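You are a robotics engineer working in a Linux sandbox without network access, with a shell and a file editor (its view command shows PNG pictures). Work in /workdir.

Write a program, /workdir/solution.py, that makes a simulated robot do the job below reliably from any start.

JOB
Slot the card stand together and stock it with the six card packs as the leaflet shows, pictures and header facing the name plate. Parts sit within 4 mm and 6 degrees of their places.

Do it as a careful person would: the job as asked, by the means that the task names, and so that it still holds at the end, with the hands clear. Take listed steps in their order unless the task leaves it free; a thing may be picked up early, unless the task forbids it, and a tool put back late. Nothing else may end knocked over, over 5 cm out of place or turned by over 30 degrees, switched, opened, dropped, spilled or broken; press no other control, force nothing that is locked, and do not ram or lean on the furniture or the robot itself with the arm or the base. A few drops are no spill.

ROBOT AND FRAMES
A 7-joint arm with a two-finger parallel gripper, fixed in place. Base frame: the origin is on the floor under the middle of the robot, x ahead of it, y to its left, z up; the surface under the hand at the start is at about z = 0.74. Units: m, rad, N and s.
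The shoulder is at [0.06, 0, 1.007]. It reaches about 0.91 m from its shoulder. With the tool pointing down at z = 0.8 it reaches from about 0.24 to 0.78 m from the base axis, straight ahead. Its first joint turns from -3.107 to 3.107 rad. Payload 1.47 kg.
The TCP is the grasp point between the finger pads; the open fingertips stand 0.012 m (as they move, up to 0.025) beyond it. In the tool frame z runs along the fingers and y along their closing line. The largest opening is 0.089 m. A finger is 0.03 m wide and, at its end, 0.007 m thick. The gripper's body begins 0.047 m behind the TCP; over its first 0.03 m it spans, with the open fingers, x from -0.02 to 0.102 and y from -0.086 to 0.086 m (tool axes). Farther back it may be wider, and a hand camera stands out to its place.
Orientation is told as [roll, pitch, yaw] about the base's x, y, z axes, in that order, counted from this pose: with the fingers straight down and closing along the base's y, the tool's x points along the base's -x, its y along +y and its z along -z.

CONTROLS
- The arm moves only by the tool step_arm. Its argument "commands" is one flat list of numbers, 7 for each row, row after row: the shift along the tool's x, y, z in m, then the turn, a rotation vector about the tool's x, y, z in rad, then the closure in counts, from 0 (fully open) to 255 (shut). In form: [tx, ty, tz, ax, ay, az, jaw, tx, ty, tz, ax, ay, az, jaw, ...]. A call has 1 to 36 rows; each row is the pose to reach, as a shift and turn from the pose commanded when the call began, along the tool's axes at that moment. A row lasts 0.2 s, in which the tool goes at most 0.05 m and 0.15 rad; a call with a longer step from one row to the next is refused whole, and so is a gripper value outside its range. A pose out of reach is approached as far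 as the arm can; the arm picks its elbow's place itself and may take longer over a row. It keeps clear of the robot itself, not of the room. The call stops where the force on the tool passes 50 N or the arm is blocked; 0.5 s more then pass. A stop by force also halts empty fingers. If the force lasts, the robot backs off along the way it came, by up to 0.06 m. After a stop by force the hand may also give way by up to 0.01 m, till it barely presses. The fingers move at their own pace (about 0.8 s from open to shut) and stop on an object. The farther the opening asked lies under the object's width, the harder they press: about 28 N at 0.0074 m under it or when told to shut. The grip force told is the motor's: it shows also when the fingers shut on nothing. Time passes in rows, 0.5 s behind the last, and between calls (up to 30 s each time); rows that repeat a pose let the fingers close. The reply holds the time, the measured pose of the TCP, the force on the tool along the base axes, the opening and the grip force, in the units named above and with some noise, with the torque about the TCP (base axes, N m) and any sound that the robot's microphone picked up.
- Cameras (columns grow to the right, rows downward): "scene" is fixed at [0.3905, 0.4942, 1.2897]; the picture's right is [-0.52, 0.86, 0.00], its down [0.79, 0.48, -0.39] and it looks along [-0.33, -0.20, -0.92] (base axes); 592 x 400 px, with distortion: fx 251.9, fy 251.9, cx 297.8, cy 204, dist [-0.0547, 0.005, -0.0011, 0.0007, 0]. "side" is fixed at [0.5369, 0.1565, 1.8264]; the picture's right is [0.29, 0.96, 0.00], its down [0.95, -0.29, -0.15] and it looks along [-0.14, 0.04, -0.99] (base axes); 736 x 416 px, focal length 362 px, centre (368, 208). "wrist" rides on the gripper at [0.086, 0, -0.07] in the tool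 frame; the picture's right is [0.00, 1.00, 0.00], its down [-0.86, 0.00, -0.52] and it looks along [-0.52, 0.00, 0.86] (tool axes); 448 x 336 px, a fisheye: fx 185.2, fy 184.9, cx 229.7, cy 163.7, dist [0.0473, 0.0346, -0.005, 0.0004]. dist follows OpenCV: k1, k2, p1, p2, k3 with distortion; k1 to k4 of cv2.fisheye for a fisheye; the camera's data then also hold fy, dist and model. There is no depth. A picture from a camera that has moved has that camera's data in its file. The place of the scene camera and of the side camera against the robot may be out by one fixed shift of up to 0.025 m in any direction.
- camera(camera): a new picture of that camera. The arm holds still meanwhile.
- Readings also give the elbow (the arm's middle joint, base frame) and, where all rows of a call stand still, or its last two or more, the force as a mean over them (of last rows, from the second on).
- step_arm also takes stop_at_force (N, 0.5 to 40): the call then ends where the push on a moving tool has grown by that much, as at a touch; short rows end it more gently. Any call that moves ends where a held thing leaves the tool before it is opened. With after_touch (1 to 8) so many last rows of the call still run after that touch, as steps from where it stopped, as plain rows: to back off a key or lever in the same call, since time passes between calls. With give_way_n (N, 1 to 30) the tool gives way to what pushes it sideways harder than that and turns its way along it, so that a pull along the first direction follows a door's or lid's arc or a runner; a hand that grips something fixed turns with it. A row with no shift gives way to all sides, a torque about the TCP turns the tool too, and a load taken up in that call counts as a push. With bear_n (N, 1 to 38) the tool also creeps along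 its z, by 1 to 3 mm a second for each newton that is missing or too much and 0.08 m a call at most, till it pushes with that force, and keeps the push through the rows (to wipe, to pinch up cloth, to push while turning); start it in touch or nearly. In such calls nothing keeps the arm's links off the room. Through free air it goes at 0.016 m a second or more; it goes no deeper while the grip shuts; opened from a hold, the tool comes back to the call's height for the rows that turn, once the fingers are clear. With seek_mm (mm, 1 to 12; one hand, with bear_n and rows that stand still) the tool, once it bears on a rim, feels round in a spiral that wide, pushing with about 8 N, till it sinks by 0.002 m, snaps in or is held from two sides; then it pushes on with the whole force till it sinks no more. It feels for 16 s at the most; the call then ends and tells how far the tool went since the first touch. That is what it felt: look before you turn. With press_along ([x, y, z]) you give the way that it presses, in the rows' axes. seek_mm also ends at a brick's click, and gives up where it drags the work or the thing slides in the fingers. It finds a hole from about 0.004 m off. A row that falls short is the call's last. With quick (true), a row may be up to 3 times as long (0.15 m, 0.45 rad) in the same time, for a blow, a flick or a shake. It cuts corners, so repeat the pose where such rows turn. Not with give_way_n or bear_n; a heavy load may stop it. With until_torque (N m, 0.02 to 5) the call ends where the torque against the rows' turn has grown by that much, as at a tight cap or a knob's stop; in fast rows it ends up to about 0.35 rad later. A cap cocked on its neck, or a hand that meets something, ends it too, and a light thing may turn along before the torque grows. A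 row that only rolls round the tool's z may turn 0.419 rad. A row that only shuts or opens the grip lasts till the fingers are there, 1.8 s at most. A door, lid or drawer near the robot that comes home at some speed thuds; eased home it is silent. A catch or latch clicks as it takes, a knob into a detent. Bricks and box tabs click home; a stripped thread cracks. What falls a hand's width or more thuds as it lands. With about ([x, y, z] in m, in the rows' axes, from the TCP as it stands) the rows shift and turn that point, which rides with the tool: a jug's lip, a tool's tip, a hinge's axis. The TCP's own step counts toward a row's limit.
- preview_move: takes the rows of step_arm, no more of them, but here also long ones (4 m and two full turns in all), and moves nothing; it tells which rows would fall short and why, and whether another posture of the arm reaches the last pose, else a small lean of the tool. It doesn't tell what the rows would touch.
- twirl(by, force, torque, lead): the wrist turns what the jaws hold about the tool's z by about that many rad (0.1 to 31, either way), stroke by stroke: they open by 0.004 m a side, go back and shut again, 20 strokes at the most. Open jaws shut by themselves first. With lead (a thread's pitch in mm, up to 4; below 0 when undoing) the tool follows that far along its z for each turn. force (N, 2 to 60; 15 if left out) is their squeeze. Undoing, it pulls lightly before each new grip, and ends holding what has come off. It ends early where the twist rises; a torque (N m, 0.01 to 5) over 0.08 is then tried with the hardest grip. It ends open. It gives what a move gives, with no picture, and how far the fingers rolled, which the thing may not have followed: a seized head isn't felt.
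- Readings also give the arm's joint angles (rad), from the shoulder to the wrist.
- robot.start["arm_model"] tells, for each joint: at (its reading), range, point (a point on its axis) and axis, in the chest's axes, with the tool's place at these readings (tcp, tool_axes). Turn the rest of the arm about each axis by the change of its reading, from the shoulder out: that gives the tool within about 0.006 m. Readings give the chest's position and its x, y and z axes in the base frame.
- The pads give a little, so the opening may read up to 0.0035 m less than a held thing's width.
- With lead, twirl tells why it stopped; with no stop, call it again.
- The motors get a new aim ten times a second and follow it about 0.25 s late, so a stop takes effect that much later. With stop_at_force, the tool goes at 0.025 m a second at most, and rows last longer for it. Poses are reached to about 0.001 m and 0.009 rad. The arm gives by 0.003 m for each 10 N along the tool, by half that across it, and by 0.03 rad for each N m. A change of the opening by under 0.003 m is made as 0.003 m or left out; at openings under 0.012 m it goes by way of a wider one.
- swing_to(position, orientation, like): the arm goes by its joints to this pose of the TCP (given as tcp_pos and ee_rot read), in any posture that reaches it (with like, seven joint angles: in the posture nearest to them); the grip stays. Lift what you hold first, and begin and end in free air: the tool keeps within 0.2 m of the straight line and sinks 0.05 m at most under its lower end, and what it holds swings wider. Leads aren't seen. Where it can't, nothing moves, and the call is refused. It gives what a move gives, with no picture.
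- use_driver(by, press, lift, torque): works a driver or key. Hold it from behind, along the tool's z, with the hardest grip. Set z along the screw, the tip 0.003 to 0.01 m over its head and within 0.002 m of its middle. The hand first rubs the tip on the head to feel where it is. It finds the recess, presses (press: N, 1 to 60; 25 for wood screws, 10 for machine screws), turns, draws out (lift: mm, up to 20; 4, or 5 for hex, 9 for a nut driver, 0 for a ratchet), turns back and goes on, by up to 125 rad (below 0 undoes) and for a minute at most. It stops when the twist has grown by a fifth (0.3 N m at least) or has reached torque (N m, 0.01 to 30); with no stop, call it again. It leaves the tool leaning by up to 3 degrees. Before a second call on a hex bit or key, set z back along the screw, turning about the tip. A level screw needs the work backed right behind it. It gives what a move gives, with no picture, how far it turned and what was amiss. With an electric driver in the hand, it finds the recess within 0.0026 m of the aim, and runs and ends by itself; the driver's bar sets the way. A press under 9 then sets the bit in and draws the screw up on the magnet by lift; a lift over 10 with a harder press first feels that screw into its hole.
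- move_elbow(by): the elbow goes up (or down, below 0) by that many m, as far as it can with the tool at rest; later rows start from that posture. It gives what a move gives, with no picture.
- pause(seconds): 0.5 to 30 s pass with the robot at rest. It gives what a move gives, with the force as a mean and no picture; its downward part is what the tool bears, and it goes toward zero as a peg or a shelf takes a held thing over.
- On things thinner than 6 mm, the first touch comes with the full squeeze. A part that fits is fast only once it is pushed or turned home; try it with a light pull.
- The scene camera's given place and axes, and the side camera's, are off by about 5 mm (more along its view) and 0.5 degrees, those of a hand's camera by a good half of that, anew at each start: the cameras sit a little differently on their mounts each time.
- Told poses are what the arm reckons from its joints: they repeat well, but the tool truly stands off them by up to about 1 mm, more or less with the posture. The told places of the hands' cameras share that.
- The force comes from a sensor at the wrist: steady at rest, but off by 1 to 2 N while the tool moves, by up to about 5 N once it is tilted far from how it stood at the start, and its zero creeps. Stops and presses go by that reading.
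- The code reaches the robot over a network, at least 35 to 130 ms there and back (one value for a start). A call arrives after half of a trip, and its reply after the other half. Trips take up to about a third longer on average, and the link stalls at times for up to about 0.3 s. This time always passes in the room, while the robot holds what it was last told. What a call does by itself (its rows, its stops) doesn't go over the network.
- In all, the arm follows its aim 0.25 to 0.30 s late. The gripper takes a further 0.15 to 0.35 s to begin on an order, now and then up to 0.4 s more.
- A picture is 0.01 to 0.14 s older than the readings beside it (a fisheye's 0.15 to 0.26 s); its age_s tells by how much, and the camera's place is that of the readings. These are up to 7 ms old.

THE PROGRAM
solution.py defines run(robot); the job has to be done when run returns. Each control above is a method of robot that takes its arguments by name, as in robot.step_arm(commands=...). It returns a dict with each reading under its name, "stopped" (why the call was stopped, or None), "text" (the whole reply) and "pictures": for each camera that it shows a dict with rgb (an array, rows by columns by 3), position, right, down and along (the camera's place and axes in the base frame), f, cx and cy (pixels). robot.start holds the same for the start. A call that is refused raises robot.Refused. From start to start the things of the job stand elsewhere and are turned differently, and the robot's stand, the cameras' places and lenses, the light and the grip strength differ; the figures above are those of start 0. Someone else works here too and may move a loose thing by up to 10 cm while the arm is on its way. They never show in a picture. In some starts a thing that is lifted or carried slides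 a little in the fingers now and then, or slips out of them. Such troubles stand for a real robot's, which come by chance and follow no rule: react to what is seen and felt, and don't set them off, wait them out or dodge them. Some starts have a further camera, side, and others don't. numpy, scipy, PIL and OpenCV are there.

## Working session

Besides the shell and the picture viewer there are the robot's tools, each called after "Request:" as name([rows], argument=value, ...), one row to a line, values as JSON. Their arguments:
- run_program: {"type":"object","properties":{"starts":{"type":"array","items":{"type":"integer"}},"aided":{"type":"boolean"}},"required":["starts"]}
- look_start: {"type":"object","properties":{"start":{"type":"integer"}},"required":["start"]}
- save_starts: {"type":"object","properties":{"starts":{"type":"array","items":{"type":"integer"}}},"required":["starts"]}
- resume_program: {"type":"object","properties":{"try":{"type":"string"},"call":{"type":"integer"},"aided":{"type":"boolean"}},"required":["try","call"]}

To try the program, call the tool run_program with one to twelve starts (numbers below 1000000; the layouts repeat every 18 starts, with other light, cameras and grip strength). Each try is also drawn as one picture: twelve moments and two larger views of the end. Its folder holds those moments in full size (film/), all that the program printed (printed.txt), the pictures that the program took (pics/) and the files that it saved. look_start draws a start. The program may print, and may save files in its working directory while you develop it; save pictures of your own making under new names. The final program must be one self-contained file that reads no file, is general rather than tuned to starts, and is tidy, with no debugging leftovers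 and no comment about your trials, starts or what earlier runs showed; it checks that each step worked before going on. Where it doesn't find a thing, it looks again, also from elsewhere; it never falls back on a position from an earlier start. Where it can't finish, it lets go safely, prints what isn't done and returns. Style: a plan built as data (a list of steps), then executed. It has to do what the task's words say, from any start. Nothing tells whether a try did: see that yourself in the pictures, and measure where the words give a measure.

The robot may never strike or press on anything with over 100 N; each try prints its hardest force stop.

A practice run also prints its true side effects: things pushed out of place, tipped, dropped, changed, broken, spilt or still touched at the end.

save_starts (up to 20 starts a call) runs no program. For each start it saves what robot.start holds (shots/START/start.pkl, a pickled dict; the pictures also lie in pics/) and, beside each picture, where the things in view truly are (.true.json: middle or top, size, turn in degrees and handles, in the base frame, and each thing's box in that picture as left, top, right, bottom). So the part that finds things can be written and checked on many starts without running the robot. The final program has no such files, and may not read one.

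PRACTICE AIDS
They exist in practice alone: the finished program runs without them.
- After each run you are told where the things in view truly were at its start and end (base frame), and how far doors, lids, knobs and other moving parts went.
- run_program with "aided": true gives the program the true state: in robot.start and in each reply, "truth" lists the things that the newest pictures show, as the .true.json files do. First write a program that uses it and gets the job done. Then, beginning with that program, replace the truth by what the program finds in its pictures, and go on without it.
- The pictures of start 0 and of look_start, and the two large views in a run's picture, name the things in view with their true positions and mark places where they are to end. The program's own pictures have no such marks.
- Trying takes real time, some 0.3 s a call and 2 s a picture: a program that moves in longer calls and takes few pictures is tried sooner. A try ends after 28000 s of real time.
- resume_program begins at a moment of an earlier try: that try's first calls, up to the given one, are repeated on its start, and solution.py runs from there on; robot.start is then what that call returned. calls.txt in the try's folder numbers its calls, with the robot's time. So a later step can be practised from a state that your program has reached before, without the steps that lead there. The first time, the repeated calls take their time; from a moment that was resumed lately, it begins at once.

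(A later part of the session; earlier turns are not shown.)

View /workdir/runs/082_start163/film.png

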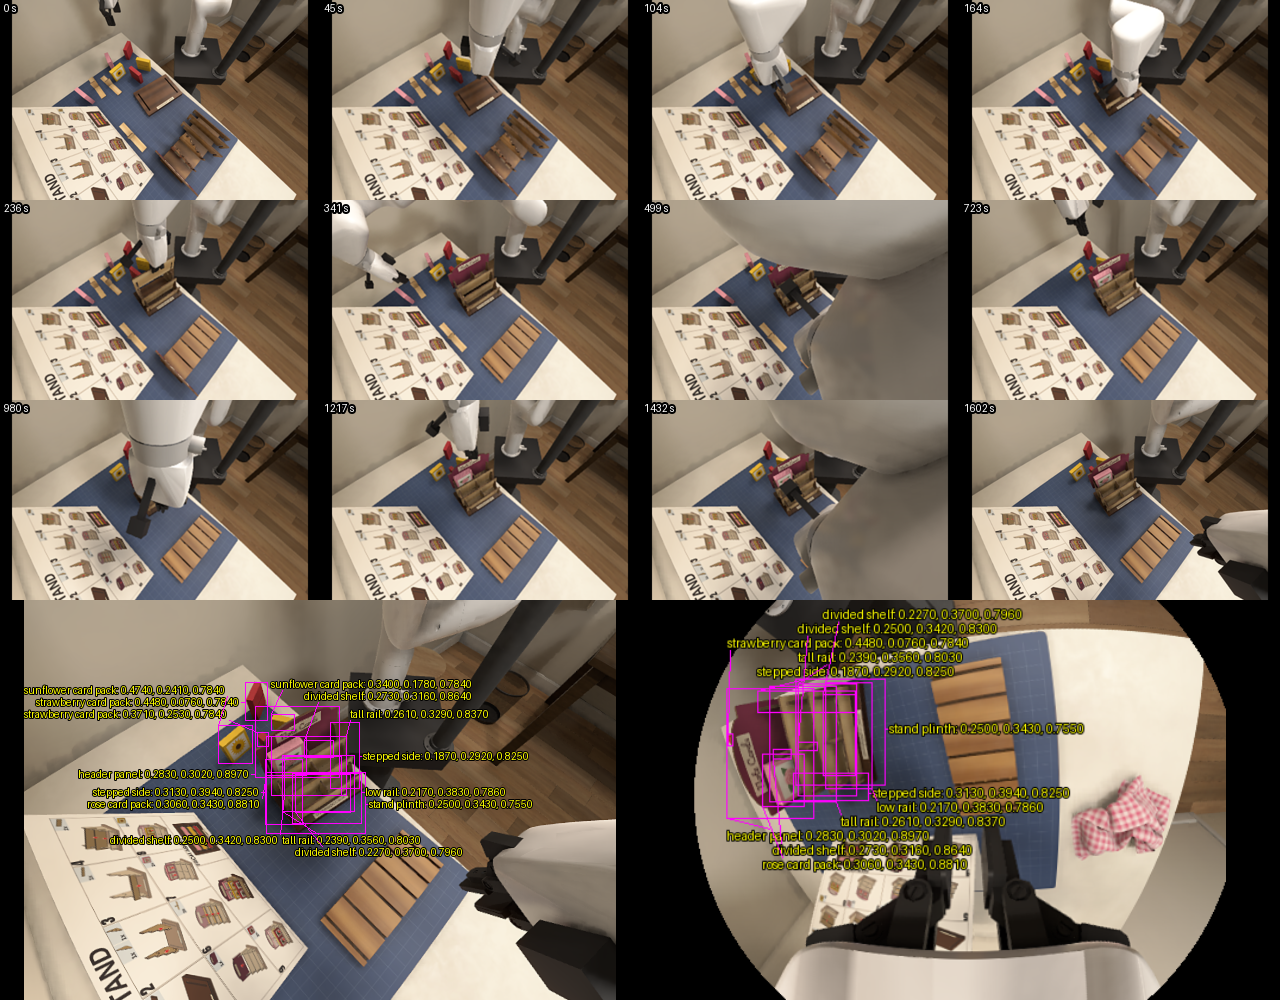

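View /workdir/runs/082_start160/film.png

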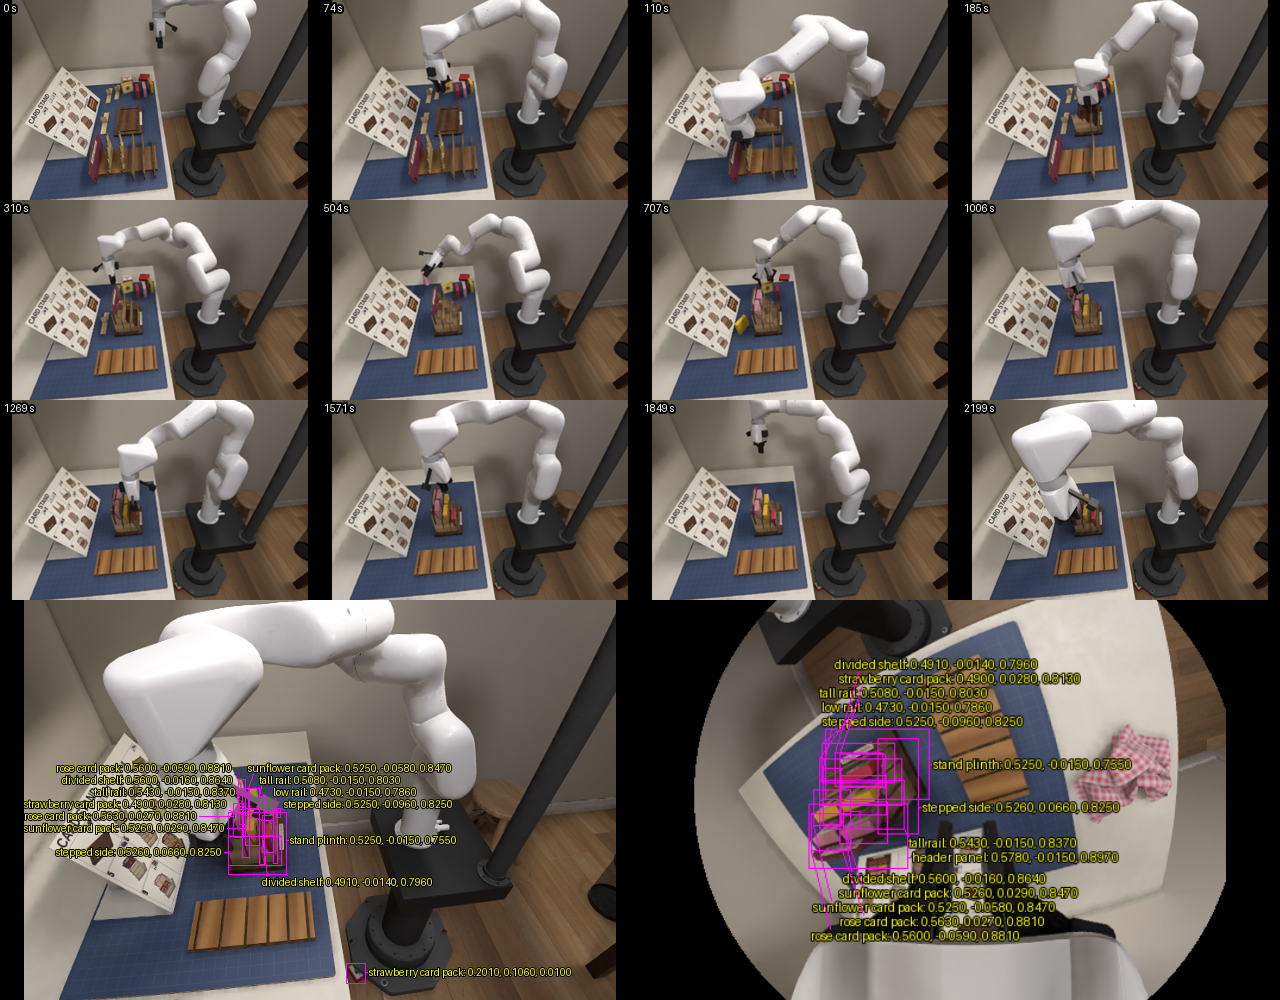

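```bash
cd /workdir && cat src/e_room.py src/g_arm.py src/h_plan.py
```

```text
# ---------------------------------------------------------------- room for the hand

class Room:
    """The boxes that the hand has to keep clear of."""

    def __init__(self, bodies):
        self.bodies = bodies
        self.axes = np.array([body.pose[:3, :3] for body in bodies for _ in body.shape.boxes])
        self.middles = np.concatenate([apply(body.pose, body.shape.boxes[:, 0]) for body in bodies])
        self.halves = np.concatenate([body.shape.boxes[:, 1] for body in bodies])

    def gap(self, pose, boxes, enough=0.03):
        """The least distance between these boxes and the room; below zero where they overlap."""
        spans = self.middles - apply(pose, boxes[:, 0])[:, None]
        outside = np.maximum(np.abs(np.einsum("nmj,mjk->nmk", spans, self.axes)) - self.halves, 0)
        radii = np.linalg.norm(boxes[:, 1], axis=1)[:, None]
        mine, theirs = np.nonzero(np.linalg.norm(outside, axis=2) - radii < enough)
        if not len(mine):
            return enough
        other = np.einsum("ji,pjk->pki", pose[:3, :3], self.axes[theirs])
        own = np.broadcast_to(np.eye(3), other.shape)
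        axes = np.concatenate([own, other, np.cross(own[:, :, None], other[:, None]).reshape(-1, 9, 3)], axis=1)
        length = np.linalg.norm(axes, axis=2)
        distance = np.abs(np.einsum("paj,pj->pa", axes, spans[mine, theirs] @ pose[:3, :3]))
        distance -= np.einsum("paj,pj->pa", np.abs(axes), boxes[mine, 1])
        distance -= np.einsum("pak,pk->pa", np.abs(np.einsum("paj,pkj->pak", axes, other)), self.halves[theirs])
        return min(enough, np.where(length > 0.05, distance / (length + 1e-9), -1).max(1).min())

    def arm_gap(self, tool):
        """The same for the wrist and the forearm, less an allowance for the elbow's swing."""
        return min(self.gap(pose, boxes, 0.04) for pose, boxes in arm_links(tool)) - 0.01

    def inland(self, points, outline):
        """How far points are inside the outline of one of the bench's boxes."""
        bench = next(body for body in self.bodies if body.shape is BENCH)
        return (outline[1] - np.abs(apply(inverse(bench.pose), points) - outline[0]))[..., :2].min(-1)

    def over_mat(self, points, margin):
        return (self.inland(points, BENCH.boxes[0]) > margin).all()

    def hazard(self, points):
        """How likely a part that falls at these points is to go over the table's edge, or to send a pack over it."""
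        packs = [body.pose[:3, 3] for body in self.bodies if body.shape is PACK and body.parent is None]
        ways = [np.linalg.norm((points - by)[..., :2], axis=-1) + self.inland(by, BENCH.boxes[1])
                for by in (points, *packs)]
        return np.exp(-np.array(ways) / 0.07).sum(0)


def radius_of(pose):
    return np.linalg.norm((pose[:3, 3] - SHOULDER)[:2])


def to_polar(tool):
    """A tool pose as radius, bearing and height, its lean as the arm sees it, and its spin as the wrist gets there."""
    x, y, _ = tool[:3, 3] - SHOULDER
    bearing = np.arctan2(y, x)
    rotation = turn(Z, -bearing) @ tool @ DOWN
    axis = np.cross(Z, rotation[:3, 2])
    lean = unit(axis) * np.arctan2(np.linalg.norm(axis), rotation[2, 2])
    joint = wrist_turn(tool)
    spin = joint + wrap(yaw_of(turn(lean, -1) @ rotation) - np.pi - joint)
    return np.array([np.hypot(x, y), bearing, tool[2, 3], lean[0], lean[1], spin])


def from_polar(polar):
    radius, bearing, height, lean_x, lean_y, spin = polar
    rotation = turn((lean_x, lean_y, 0), 1) @ turn(Z, spin + np.pi) @ DOWN
    return flat(SHOULDER[0], 0, height, bearing) @ shift(radius) @ rotation


def within_reach(polar, spare=0.01):
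    """The pose, drawn in towards the shoulder as far as the arm needs."""
    polar = np.array(polar)
    while reach_left(from_polar(polar)) < spare and polar[0] > 0.3:
        polar[0] -= 0.003
    return from_polar(polar)


def line(start, end, stride=0.02):
    """Poses along the straight way from one pose to another."""
    distance, angle = apart(start, end)
    count = int(max(distance / stride, angle / (4 * stride))) + 1
    step = untwist(inverse(start) @ end)
    return [start @ twist(step * k / count) for k in range(1, count + 1)]


def strain(tools):
    """How awkward poses are for the arm: leaning, stretched out, folded up or at the end of the wrist's turn."""
    spans = (tools[..., :3, 3] - SHOULDER) * (1, 1, 0)
    outward, across, along = unit(spans), tools[..., :3, 0], tools[..., :3, 2]
    lean, spin = lean_of(tools), np.abs(wrist_turn(tools))
    room_behind = np.linalg.norm(spans, axis=-1) - 0.35 * (outward * along).sum(-1)
    spare = reach_left(tools)
    cost = (lean / (45 * DEG)) ** 2 + 2 * np.clip(1 - spare / 0.015, 0, 1) + 2 * np.clip((spin / DEG - 160) / 12, 0, 1)
    cost = cost + 30 * np.clip(0.4 - room_behind, 0, None) * np.clip(lean / (20 * DEG), 0, 1) ** 2
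    return np.where((lean > 66 * DEG) | (spare < MM) | (across[..., 2] < -0.6), np.inf, cost)


def vantage(eye, target, spins, squint=17 * DEG):
    """The easiest tool pose from which the camera looks from about this place at the target, past the fingers."""
    along = unit(np.subtract(target, eye))
    poses = []
    for spin in spins:
        inward = -turn(Z, np.arctan2(eye[1], eye[0] - SHOULDER[0]) + spin * DEG)[:3, 0]
        down = unit(inward - along * (inward @ along))
        wanted = frame(np.array([np.cross(down, along), down, along]).T, eye) @ turn(X, -squint) @ inverse(CAMERA)
        pose = within_reach(to_polar(wanted), 0.015)
        poses.append((strain(pose) + 15 * apart(pose, wanted)[0] + abs(spin) / 300, spin, pose))
    return min(poses)[2]


def arch_over(start, end, height, spin_from, swerve=0.0):
    """Three legs: up to a height, across round the shoulder with a swerve to one side, and down.

    The wrist stays within its turn.
    """
    first, last = to_polar(start), to_polar(end)
    first[5] = spin_from
    spare = min(0.01, reach_left(start), reach_left(end)) - 1e-4
    corners = [first, first.copy(), last.copy(), last]
    corners[1][2], corners[2][2] = max(height, first[2]), max(height, last[2])
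    outwards, round_about = unit((last - first)[:2] * (1, 0.6))
    legs = []
    for a, b, bow in zip(corners, corners[1:], np.outer((0, swerve, 0), (round_about, -outwards / 0.6, 0, 0, 0, 0))):
        count = int(np.linalg.norm((b - a + 2 * bow) * (1, 0.65, 1, 0.25, 0.25, 0.18)) / 0.015 + 0.95)
        parts = np.linspace(0, 1, count + 1)[1:]
        legs.append([within_reach(a + (b - a) * part + bow * np.sin(np.pi * part), spare) for part in parts])
    return legs


def route(room, load, start, end, spin_from, floor):
    """A low way above a floor that keeps the load, boxes with their seats on the tool, clear of the room.

    It steps aside where something hangs over the start or the end. A part is carried where a fall would do least harm.
    """
    def gap(tool):
        return min(room.arm_gap(tool), *(room.gap(tool @ seat, boxes) for seat, boxes in load))

    def clear(legs):
        return all(gap(pose) >= needs[k] for k in (1, 0, 2) for pose in legs[k][::-1])

    def risk(legs):
        points = np.reshape([pose[:3, 3] for pose in legs[1]], (-1, 3))
        return (room.hazard(points) + 0.1) @ (points[:, 2] - hang - MAT)

    def sidestep(pose, need, sizes):
        def headroom(step):
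            rise = step + arch_over(step[-1], step[-1], 1.1, to_polar(pose)[5])[0]
            return max(round(tool[2, 3], 2) for tool in [pose, *itertools.takewhile(lambda at: gap(at) >= need, rise)])

        asides = (size * turn(Z, k * 45 * DEG)[:3, 0] for size in sizes for k in range(8))
        return max([[pose], *(line(pose, shift(*aside) @ pose, 0.006) for aside in asides)], key=headroom)

    needs = min(gap(start), 0.003) - 1.5 * MM, 0.025, min(gap(end), 0.003) - 1.5 * MM
    hang = max(tool[2, 3] - lowest(tool @ seat, boxes) for tool in (start, end) for seat, boxes in load)
    heights = np.arange(max(floor + hang, min(start[2, 3], end[2, 3])), 1.3, 0.015)
    swerves = (0, 0.05, -0.05, 0.1, -0.1) if len(load) > 1 else (0,)
    for sizes in ((), (0.012, 0.03)):
        first, last, ways = sidestep(start, needs[0], sizes), sidestep(end, needs[2], sizes), []
        for swerve in swerves:
            arches = (arch_over(first[-1], last[-1], height, spin_from, swerve) for height in heights)
            ways += itertools.islice(filter(clear, arches), 1)
        if ways:
            up, across, down = min(ways, key=risk)
            return first + up, across, down + last[-2::-1]
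    raise Trouble("there is no free way")


# ---------------------------------------------------------------- the arm

WOUND_UP = 1.4


class Arm:
    """Moves the tool and keeps track of where it was told to be (aim) and where it is (tool)."""

    def __init__(self, robot):
        self.robot, self.reading = robot, robot.start
        self.jaw, self.holding, self.correction = 0.0, None, np.eye(4)
        self.aim = self.tool

    @property
    def told(self):
        return frame(Rotation.from_euler("xyz", self.reading["ee_rot"]).as_matrix(), self.reading["tcp_pos"]) @ DOWN

    @property
    def tool(self):
        return self.correction @ self.told

    @property
    def width(self):
        return self.reading["width"]

    @property
    def weight(self):
        return -self.reading["ft_force"][2]

    @property
    def winding(self):
        """How far the upper arm is turned from the plain posture."""
        return abs(self.reading["joint angles"][2])

    @property
    def spin(self):
        """The wrist's spin as in to_polar, but counted on past half a turn where the last joint is."""
        joint = -self.reading["joint angles"][6]
        return joint + wrap(to_polar(self.aim)[5] - joint)

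    def correct(self, tool):
        """Takes note of where the tool truly is."""
        self.aim = tool @ inverse(self.tool) @ self.aim
        self.correction = tool @ inverse(self.told)

    def call(self, control, **arguments):
        try:
            return getattr(self.robot, control)(**arguments)
        except self.robot.Refused as refusal:
            raise Trouble(f"the robot refused: {refusal}") from refusal

    def send(self, poses, **options):
        """One call. Gives why it stopped, or None."""
        back = inverse(self.aim)
        rows = [float(value) for pose in poses for value in (*untwist(back @ pose), self.jaw)]
        self.reading = self.call("step_arm", commands=rows, **options)
        distance, angle = apart(self.tool, poses[-1])
        stopped = self.reading["stopped"] or ("it fell short" if distance > 0.005 or angle > 0.04 else None)
        if not stopped:
            self.aim = poses[-1]
        elif "stop_at_force" in options:
            way = untwist(back @ poses[-1])
            self.aim = self.aim @ twist(way * ((back @ self.tool)[:3, 3] @ way[:3]) / (way[:3] @ way[:3]))
        if stopped and ("stop_at_force" not in options or apart(self.aim, self.tool)[0] > 0.003):
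            self.aim = self.tool
        gone = "left the tool" in (stopped or "")
        if self.holding and (gone or self.width < max(self.holding - 0.002, self.holding / 2)):
            self.holding = None
            raise Trouble("the part slipped out of the fingers")
        return stopped

    def follow(self, poses, speed):
        """Goes through the poses, easing in and out, at most at this speed in m/s."""
        poses = [self.aim, *poses]
        steps = [untwist(inverse(a) @ b) for a, b in zip(poses, poses[1:])]
        marks = np.cumsum([0] + [max(np.linalg.norm(s[:3]), 0.2 * np.linalg.norm(s[3:]), 1e-6) for s in steps])
        stride, at, k, rows = 0.0, 0.0, 0, []
        while at < marks[-1]:
            stride = min(0.2 * speed, 0.028, stride + 0.006, 0.003 + np.sqrt(0.01 * (marks[-1] - at)))
            at = min(at + stride, marks[-1])
            k = min(np.searchsorted(marks, at, "right"), len(steps)) - 1
            rows.append(poses[k] @ twist(steps[k] * (at - marks[k]) / (marks[k + 1] - marks[k])))
        rows.append(poses[-1])
        for first in range(0, len(rows), 36):
            stopped = self.send(rows[first:first + 36])
            if stopped:
                raise Trouble(f"a move stopped: {stopped}")
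        self.aim = self.aim @ twist(0.3 * untwist(inverse(self.aim) @ self.tool))

    def move(self, pose, speed=0.06):
        self.follow([pose], speed)

    def feel(self, pose, force, speed=0.025):
        """Goes straight to the pose unless it meets this force; tells whether it did."""
        poses = line(self.aim, pose, 0.2 * speed)
        return any(self.send(poses[first:first + 36], stop_at_force=force) for first in range(0, len(poses), 36))

    def open_to(self, width):
        self.jaw, self.holding = float(np.clip(255 * (1 - width / FULL_OPENING), 0, 255)), None
        self.send([self.aim] * 2)

    def raise_elbow(self):
        if self.winding > 0.5:
            self.reading = self.call("move_elbow", by=0.3)

    def unwind(self):
        """Swings back into the plain posture, high above the bench, if the shoulder has wound itself up."""
        if self.winding > WOUND_UP:
            polar, spin = to_polar(self.aim), np.clip(self.spin, -2.5, 2.5)
            self.follow(arch_over(self.aim, self.aim, 1.1, self.spin)[0] or [self.aim], 0.14)
            pose = from_polar((0.45, polar[1], 1.12, 0, 0, spin))
            angles = Rotation.from_matrix((pose @ DOWN)[:3, :3]).as_euler("xyz")
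            self.reading = self.call("swing_to", position=pose[:3, 3].tolist(), orientation=angles.tolist(),
                                     like=[float(polar[1]), -0.1, 0, 1.7, 0, 1.5, float(-spin)])
            self.correction, self.aim = np.eye(4), pose

    def look(self, mount):
        return Picture(self.call("camera", camera="wrist")["pictures"]["wrist"], mount, self.width)


# ---------------------------------------------------------------- the plan

# place: in mm from the middle of the plinth's top, with the name plate towards -y.
# aim: how far from that place to steer. way: where the part pauses on its way down, from the aim.
Step = namedtuple("Step", "action part place aim way reversible", defaults=("", None, (0, 0, 0), (), False))
TIERS = (("rose", 35, 74), ("sunflower", 0, 40), ("strawberry", -35, 6))
FITTINGS = [
    Step("install", "left side", (-85, 0, -11), way=((0, 0, 22),)),
    Step("install", "right side", (85, 0, -11), way=((0, 0, 22),)),
    Step("install", "low rail", (0, -52.5, 2.7), way=((0, 0, 39),), reversible=True),
    Step("install", "tall rail", (0, -17.5, 2.7), way=((0, 0, 73),), reversible=True),
    Step("install", "tall rail", (0, 17.5, 36.7), way=((0, 0, 73),), reversible=True),
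    Step("install", "header", (0, 52.5, 70.7), way=((0, 0, 73),)),
    *(Step("install", "shelf", (0, y, z), (0, 0.8, 0), ((0, -28, 76), (0, -5, 44), (0, 0, 42)), reversible=True)
      for _, y, z in TIERS),
    *(Step("install", f"{kind} pack", (42 * side, y, z + 43), (side, 0, 2.5), ((0, -12, 62), (0, 0, 62)))
      for kind, y, z in TIERS for side in (-1, 1)),
]
PLAN = [Step("survey"), Step("gather"), *FITTINGS, Step("inspect")]
```

```bash
cd /workdir && cat src/j_worker.py
```

```text
# ---------------------------------------------------------------- handling the parts

FAR = 0.81
RELEASED = give(1.2, 1.2, 2, 1, 1, 0.8)
SHELVED = give(1.5, 2, 0.2, 0.7, 0.3, 0.8)
NUDGES = ((0, 0), (0, 0), (0.9, 0), (-0.9, 0), (0, 1), (0, -1), (0.9, 1), (-0.9, -1), (0.9, -1), (-0.9, 1))
WIDE_NUDGES = [(0, y) for y in (0, 0, 1, -1, 2, -2, 3, -3, 0)]


class Worker(Watcher):
    """Carries out the steps of the plan."""

    def __init__(self, robot):
        super().__init__(robot)
        self.grip = self.origin = self.focus = None
        self.redone, self.failed, self.unreached = [], [], []

    # ------------------------------------------------------------ what to do next

    def to_come(self, steps):
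        """The parts that these steps will add to the stand."""
        return [Body(step.part, SHAPES[step.part], self.place(step)) for step in steps if step not in self.placed]

    def goals(self, step, room):
        """The spots in the stand that would do for a step."""
        stand, shape = self.plinth.pose, SHAPES[step.part]
        way = [stand[:3, :3] @ offset * MM for offset in step.way]
        aim = self.place(step) @ shift(*np.multiply(step.aim, MM))
        back = stand[:3, 1] * (1 if shape in STANCES else 4)
        return [Spot(room, shape, aim @ flip, way, back=back) for flip in FLIPS[:1 + step.reversible]]

    def warn(self, spot):
        """Adds to the cost of the grips that would take the hand near a pose that it has not got to."""
        for tool in self.unreached:
            spot.guess += 6 * (np.abs(spot.tools - tool) < (0.2, 0.2, 0.2, 0.1)).all((1, 2))
        return spot

    def start(self, body, *without):
        """Where a part rests, as a spot to take it from. Grips that have failed on it cost more."""
        spot, widths = Spot(self.room(body, *without), body.shape, body.pose, taking=True), GRIPS[body.shape][1]
        for grip in (grip for other, grip in self.failed if other is body):
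            spot.guess += 0.7 * (widths == widths[grip]) + 1.5 * (np.arange(len(widths)) == grip)
        return self.warn(spot)

    def stops(self, room, shape, *keep_off):
        """All stopovers for a part that are clear of these spaces."""
        stops = fixture_stops(room, shape, self.rack) + mat_stops(room, shape, self.bench.pose)
        stops += fixture_stops(room, shape, self.plinth)
        return [(self.warn(put), self.warn(take)) for put, take in stops
                if all(put.itself.gap(*space) > 0.018 for space in keep_off)]

    def in_the_way(self, steps):
        """The loose parts that lie where these steps are to put theirs."""
        parts = self.to_come(steps)
        return [body for body in self.loose() if parts and Room(parts).gap(body.pose, body.shape.boxes) < 0.005]

    def step_for(self, body):
        return next(step for step in FITTINGS if step.part == body.name and step not in self.placed)

    def aside(self, body, *keep_off):
        """The move by which a part is best set aside for later, clear of these spaces, or None."""
        step, start = self.step_for(body), self.start(body)
        later = Room(start.room.bodies + self.to_come(FITTINGS[:FITTINGS.index(step)]))
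        goals = self.goals(step, later)
        grip, goal = plan_grip(start, goals, lambda: self.stops(later, body.shape, *keep_off), direct=False)
        if goal is None and not self.placed and body.shape not in STANCES:
            tops = [self.plinth.pose @ turn(Z, yaw * DEG) @ RESTS[body.shape][0] for yaw in range(0, 360, 15)]
            grip, goal = best_grip(start, [Spot(start.room, body.shape, top) for top in tops])[1:]
        return goal and (self.shift_part, body, grip, goal, None)

    def moves(self, step):
        """The moves that would bring a step nearer, best first. A move is a method and its arguments."""
        yield from (self.aside(body) for body in self.in_the_way([step]) if body.name != step.part)
        options = []
        for body in self.things:
            if body.name == step.part and body not in self.placed.values():
                start = self.start(body)
                goals, distance = self.goals(step, start.room), np.linalg.norm(body.pose[:3, 3] - SHOULDER)
                urgent = body in self.in_the_way(FITTINGS) or body.pose[2, 2] < 0.99
                options.append((min(best_grip(start, goals)[0], 20) + distance - 30 * urgent, body, start, goals))
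        options.sort(key=lambda option: option[0])
        for _, body, start, goals in options:
            grip, goal = plan_grip(start, goals, lambda: self.stops(start.room, body.shape))
            yield goal and (self.shift_part, body, grip, goal, step if goal in goals else None)
        for (_, body, _, _), other in itertools.product(options, self.things):
            near = apart(body.pose, other.pose)[0] < 0.3
            if near and other.shape in GRIPS and other not in (body, *self.placed.values()):
                yield from self.unblock(body, [other])
        for body in (body for body in self.loose() if body.name == step.part):
            yield from self.way_out(body)
            yield from self.reach_for(body)

    def make_room(self, others, width, *tools):
        """Moves that take some of these parts out of the space that hand and arm need at these poses."""
        spaces = [space for tool in tools for space in [(tool, hand_boxes(width)), *arm_links(tool)]]
        return (self.aside(other, *spaces) for other in others
                if min(Room([other]).gap(*space) for space in spaces) < 0.014)

    def unblock(self, body, others):
        """Moves that make room for a grip which would fit a part if it were not for these others."""
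        freed = self.start(body, *others)
        goals = self.goals(self.step_for(body), freed.room)
        grip, goal = plan_grip(freed, goals, lambda: self.stops(freed.room, body.shape))
        if goal:
            tools = freed.tools[grip], freed.tools[grip] @ STAND_OFF, goal.tools[grip]
            yield from self.make_room(others, opening(GRIPS[body.shape][1][grip]), *tools)

    def way_out(self, body):
        """For a part that no grip fits: a push after which one does, else moves that make room for a grip or a push."""
        for others in ([], [other for other in self.loose() if other is not body]):
            yield from self.unblock(body, others) if others else ()
            room = self.room(body, *others)
            goals, stops = self.goals(self.step_for(body), room), self.stops(room, body.shape)
            for spot, first, last in pushes(room, body):
                if plan_grip(spot, goals, stops.copy)[1]:
                    yield from self.make_room(others, 0.004, first, last)
                    yield not others and (self.push, body, first, last)
                    break

    def reach_for(self, body):
        """For a far part that no grip fits: moves towards raking it in with a rail or a shelf."""
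        start = self.start(body)
        if radius_of(body.pose) < FAR or best_grip(start, [start])[2]:
            return
        for shape, rake in itertools.product((LOW_RAIL, TALL_RAIL, SHELF), self.things):
            if rake.shape is shape and rake not in (body, *self.placed.values()):
                start, spots = self.start(rake), list(rakes(self.room(rake, body), body, shape))
                grip, goal = plan_grip(start, spots, lambda: self.stops(start.room, shape)) if spots else (None, None)
                if goal in spots:
                    yield self.rake_in, rake, grip, goal, body
                yield goal and (self.shift_part, rake, grip, goal, None)

    def advance(self, moves):
        """Makes the first of these moves. Tells whether there was one."""
        for action, *arguments in filter(None, moves):
            action(*arguments)
            return True
        return False

    # ------------------------------------------------------------ one move

    def confirm(self, body):
        """Measures a part that is about to be taken, and checks the others in view. Gives the picture."""
        for _ in range(3):
            before, slack = body.local, looseness(body)
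            picture, found = self.measure({body: slack})
            found[body] = self.refit(picture, body, found[body], before, 0.3 * slack)
            for other in [body, *self.loose()]:
                if amiss(found[other], 0.6 if other is body else 0.45):
                    self.focus = other.pose[:3, 3]
                    self.lose(other)
                    raise Trouble(f"the {other.name} is not where it was")
            if apart(before, body.local)[0] < 0.003:
                break
        return picture

    def take(self, body, grip):
        """Picks a part up. Leaves it, and gives False, if it turns out to stand another way round."""
        arm, (pose, width, _) = self.arm, grip_of(body.shape, grip)
        self.focus = body.pose[:3, 3]
        self.spread(opening(width))
        self.go(body.pose @ pose @ STAND_OFF)
        picture = self.confirm(body)
        if self.read([picture], body):
            return False
        arm.move(body.pose @ pose @ shift(z=-0.03))
        unloaded = arm.weight
        touched = arm.feel(body.pose @ pose, 6)
        miss = untwist(inverse(body.pose @ pose) @ arm.tool)
        self.held, self.grip, self.origin = body, grip, body.pose
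        body.local, body.parent = inverse(pose @ twist(miss * (1, 0, 1, 0, 1, 0))), picture.hand
        if touched:
            raise Trouble(f"the fingers met something on their way to the {body.name}")
        arm.open_to(max(0.0, width - (0.006 if body.shape is PACK else 0.008)))
        gripped = max(0.0015, width - 0.0052) < arm.width < width + 0.002
        if not gripped or amiss(self.measure({body: self.slack(0, 0.4)})[1][body], 0.5):
            raise Trouble(f"the fingers missed the {body.name}")
        arm.holding = arm.width
        self.straighten()
        low = arm.aim
        if arm.feel(shift(z=0.018) @ low, 12) or arm.weight > unloaded + 3:
            arm.move(low, 0.02)
            arm.holding = None
            raise Trouble(f"the {body.name} is caught")
        return True

    def straighten(self):
        """Turns a panel that leans a little upright on its foot, as it would bind in a slot."""
        pose, shape = self.held.pose, self.held.shape
        normal, points = pose[:3, shape.boxes[0, 1].argmin()], apply(pose, shape.points)
        if shape in STANCES and 2 * DEG < abs(normal[2]) < 8 * DEG:
            foot = shift(*points[points[:, 2].argmin()] + 0.006 * Z)
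            self.arm.move(foot @ turn(np.cross(Z, normal), normal[2]) @ inverse(foot) @ self.arm.aim, 0.02)

    def slack(self, slide, swing):
        """The give of the held part in the fingers, if it may have slid down and swung by so many mm and degrees."""
        axes = self.held.local[:3, :3]
        closing, down = np.abs(axes[1]), np.abs((self.arm.tool[2, :3] * (1, 0, 1)) @ axes)
        return give(*(0.8 - 0.3 * closing + slide * down + (swing - 0.4) * (1 - closing)),
                    *(0.4 + (swing - 0.4) * (0.3 + 0.7 * closing)))

    def measure_load(self):
        """Measures the held part against the stand, first as hanging steady, then as having swung."""
        body = self.held
        picture, found = self.measure({self.plinth: STANDING, body: self.slack(2, 0.4)})
        if amiss(self.refit(picture, body, found[body], body.local, self.slack(4, 4)), 0.4):
            raise Trouble(f"the {body.name} has shifted in the fingers")

    def was_in_slot(self):
        """Whether a panel that has stopped too high has only slid in the fingers: then it stops higher by the slot."""
        arm, low, level = self.arm, self.arm.aim, self.arm.tool[2, 3]
        beside = shift(*0.005 * (low @ self.held.local)[:3, self.held.shape.boxes[0, 1].argmin()]) @ low
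        arm.follow([shift(z=0.022) @ low, shift(z=0.022) @ beside], 0.03)
        arm.feel(beside, 5, 0.02)
        return arm.tool[2, 3] - level > 0.007

    def put(self, goal, step=None):
        """Sets the held part down: in the stand if a step is given, else on a stopover."""
        arm, body, anchor = self.arm, self.held, self.plinth if step else self.bench
        seat, (hold, width, weakness) = inverse(anchor.pose) @ goal.pose, grip_of(body.shape, self.grip)

        def tool_at(offset):
            return shift(*offset) @ anchor.pose @ seat @ inverse(body.local)

        def go_down(nudge):
            for k, offset in enumerate(goal.way):
                if k and arm.feel(tool_at(offset + nudge), 5):
                    return
                if k < 2:
                    self.measure_load()
                    arm.move(tool_at(offset + nudge), 0.03)
            room, ends = self.room(body), [tool_at(nudge - sink * Z) for sink in np.arange(6, -8, -1) * MM]
            arm.feel(next((end for end in ends if room.gap(end, hand_boxes(width), 0.004) > 0), ends[-1]), 5, 0.02)

        self.go(tool_at(goal.way[0]), 0.1)
        self.focus = goal.pose[:3, 3]
        for misses, nudge in enumerate(NUDGES if step else WIDE_NUDGES):
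            go_down(anchor.pose[:3, :2] @ nudge * MM)
            short = arm.tool[2, 3] - tool_at(0 * Z)[2, 3]
            if short < min(0.011, goal.way[0][2] / 3.5):
                break
            if short < 0.024 and body.shape in STANCES and self.was_in_slot():
                body.local = shift(*-short * arm.tool[2, :3]) @ body.local
            arm.move(shift(z=tool_at(goal.way[0])[2, 3] - arm.aim[2, 3]) @ arm.aim, 0.04)
        else:
            raise Trouble(f"the {body.name} does not go in")
        high = arm.tool[2, 3] - (anchor.pose @ seat @ hold)[2, 3]
        arm.open_to(opening(width, True))
        self.held = None
        body.put(anchor.pose @ seat, self.plinth if step else None)
        if step:
            self.placed[step] = body
        if step and body.shape is PACK:
            self.centre(step, body, width)
        arm.move(arm.aim @ STAND_OFF, 0.05)
        picture, found = self.measure({self.plinth: STANDING, body: RELEASED if step else looseness(body)})
        # A panel is seen edge-on here, which hides whether it has jammed askew after a bump, a slide or an odd grip.
        doubt = body.shape in STANCES and (misses or high > 3 * MM or weakness > 3)
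        if amiss(found[body], 0.5 if step else 0.65) or step and (doubt or not self.in_place(step, body, *TOLERANCE)):
            self.review(self.take_stock(self.focus), [step])
        elif self.read([picture], body):
            self.review([], [step])

    def centre(self, step, body, width):
        """Moves a pack that stands between the open fingers to the middle of its shelf, which is deeper than it."""
        arm = self.arm
        body.local = shift(z=-step.aim[2] * MM) @ body.local
        found = self.measure({self.plinth: STANDING, body: SHELVED})[1][body]
        error = body.local[1, 3] - step.place[1] * MM
        if 1.3 * MM < abs(error) < 6 * MM and not amiss(found, 0.6):
            low, across = arm.aim, shift(*-0.85 * error * self.plinth.pose[:3, 1])
            arm.open_to(width - 0.006)
            arm.move(shift(z=0.003) @ low, 0.02)
            arm.feel(across @ arm.aim, 4)
            arm.feel(shift(z=-0.003) @ arm.aim, 4)
            arm.open_to(opening(width, True))
            body.put(across @ body.pose, self.plinth)

    def shift_part(self, body, grip, goal, step):
        """Carries out one move. If it fails, remembers the grip, and any pose that the hand did not get to."""
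        try:
            if self.take(body, grip):
                self.put(goal, step)
        except Trouble:
            if self.held:
                self.failed.append((body, grip))
            if self.arm.holding or not (self.held or self.missing):
                self.unreached.append((goal if self.held else body).pose @ GRIPS[body.shape][0][grip])
            raise

    def push(self, body, first, last):
        """Slides a part along with the shut fingers, and looks where it has got to."""
        arm = self.arm
        self.focus = body.pose[:3, 3]
        self.spread(0.004)
        self.go(shift(z=0.04) @ first)
        self.confirm(body)
        if arm.feel(first, 5):
            raise Trouble(f"the fingers met something on their way to the {body.name}")
        arm.feel(last, 8)
        self.focus = self.focus + (arm.tool - first)[:3, 3]
        arm.move(shift(*0.005 * unit((first - last)[:3, 3]) + 0.003 * Z) @ arm.aim)
        self.lose(body)
        self.take_stock(self.focus)

    def rake_in(self, rake, grip, spot, body):
        """Draws a far part nearer with a long one, puts that back, and looks where the first has got to."""
        if self.take(rake, grip):
            arm, above, pull = self.arm, shift(*spot.way[0]), shift(*spot.way[-1])
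            self.go(above @ spot.pose @ inverse(rake.local), 0.1)
            self.measure({body: looseness(body), rake: self.slack(2, 2)})
            arm.move(above @ spot.pose @ inverse(rake.local), 0.03)
            arm.feel(shift(z=-1.5 * MM) @ spot.pose @ inverse(rake.local), 5)
            arm.feel(pull @ arm.aim, 6)
            arm.move(above @ shift(*-0.1 * spot.way[-1]) @ arm.aim, 0.04)
            body.put(pull @ body.pose)
            self.put_back()
            self.lose(body)
            self.take_stock(body.pose[:3, 3])

    def put_back(self):
        """Sets the held part down where it came from, or else on a stopover."""
        room, shape = self.room(self.held), self.held.shape
        spots = [Spot(room, shape, self.origin), *(put for put, _ in self.stops(room, shape))]
        self.put(min(spots, key=lambda spot: spot.cost(self.grip) + (spot is not spots[0])))

    def review(self, pictures, steps):
        """Takes those of these steps as not done whose part sits badly and can be taken out again."""
        for step, body in [(step, self.placed[step]) for step in steps if step in self.placed]:
            self.read(pictures, body)
            if not self.in_place(step, body, *TOLERANCE) and body in self.movable() and self.redone.count(step) < 2:
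                start = self.start(body)
                if best_grip(start, [start])[2]:
                    self.redone.append(step)
                    body.put(self.placed.pop(step).pose)

    # ------------------------------------------------------------ the steps

    def gather(self):
        """Fetches the loose parts that lie at the edge of the arm's reach or will be screened by the stand."""
        def effort(body, bodies):
            spot = Spot(Room(bodies), body.shape, body.pose, taking=True)
            return best_grip(spot, [spot])[0] / 2

        for _ in range(12):
            fixed = [body for body in self.things if body not in self.loose()]
            screened = [body for body in self.loose()
                        if effort(body, fixed + self.to_come(FITTINGS)) > max(effort(body, fixed) + 1.5, 5)]
            far = [body for body in self.loose() if radius_of(body.pose) > FAR]
            asides = map(self.aside, self.in_the_way(FITTINGS) + screened + far)
            if not self.advance(itertools.chain(asides, *map(self.reach_for, far))):
                return

    def doubt(self, name):
        """Has the loose parts of a kind that no grip fits searched for afresh, as their poses may be mistaken."""
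        for body in self.loose():
            if body.name == name and body not in self.doubted:
                self.focus = body.pose[:3, 3]
                self.doubted.append(body)
                self.lose(body)

    def install(self, step):
        """Brings a part to its place, by way of stopovers if need be, after any earlier one that has come out."""
        for _ in range(12):
            due = next((due for due in FITTINGS[:FITTINGS.index(step) + 1] if due not in self.placed), None)
            if due is None:
                return
            if not self.advance(self.moves(due)):
                self.doubt(due.part)
                raise Trouble(f"no {due.part} can be taken")
        raise Trouble(f"the {step.part} does not get to its place")

    def inspect(self):
        """Looks the finished stand over, and mends what can be mended."""
        self.review(self.take_stock(apply(self.plinth.pose, 0.07 * Z)), FITTINGS)
        self.install(FITTINGS[-1])

    # ------------------------------------------------------------ when something goes wrong

    def free_hand(self):
        """Puts what is held back or on a stopover, failing that straight down, and lifts the hand clear."""
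        arm, focus = self.arm, self.focus
        with contextlib.suppress(*TROUBLES):
            if arm.holding:
                arm.feel(shift(z=0.03) @ arm.aim, 10)
                self.put_back()
                self.focus = focus
        with contextlib.suppress(*TROUBLES):
            if arm.holding:
                arm.feel(shift(z=TABLE - arm.aim[2, 3]) @ arm.aim, 5)
        if self.held:
            body, self.held = self.held, None
            body.put(arm.tool @ body.local)
            self.focus = np.r_[body.pose[:2, 3], MAT + 0.03]
            body.put(self.origin)
            self.lose(body)
        if self.grip is not None or arm.jaw:
            arm.open_to(arm.width + 0.012)
        arm.feel(arm.aim @ STAND_OFF, 10)

    def attempt(self, step):
        """Carries a step out, taking stock and trying again after each trouble. Gives the last trouble, or None."""
        action, last = getattr(self, step.action), None
        for _ in range(8):
            try:
                if last:
                    self.free_hand()
                if last and step.action != "survey":
                    self.take_stock(self.plinth.pose[:3, 3] if self.focus is None else self.focus)
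                return action(step) if step.part else action()
            except TROUBLES as trouble:
                last = trouble
        return last

    def withdraw(self):
        """Lets go safely of anything still held and raises the hand well clear."""
        with contextlib.suppress(*TROUBLES):
            self.free_hand()
        with contextlib.suppress(*TROUBLES):
            self.arm.follow([self.arm.aim, *arch_over(self.arm.aim, self.arm.aim, 1.05, self.arm.spin)[0]], 0.1)


def run(robot):
    worker = Worker(robot)
    for step in PLAN:
        trouble = worker.attempt(step)
        if trouble:
            print(f"Stopped at: {step.action} {step.part}".strip() + f", because {trouble}.")
            break
    worker.withdraw()
    undone = [step.part for step in FITTINGS
              if step not in worker.placed or not worker.in_place(step, worker.placed[step], 4 * MM, 6 * DEG)]
    print("Not in place: " + ", ".join(undone) if undone else "The stand is built and stocked.")
```

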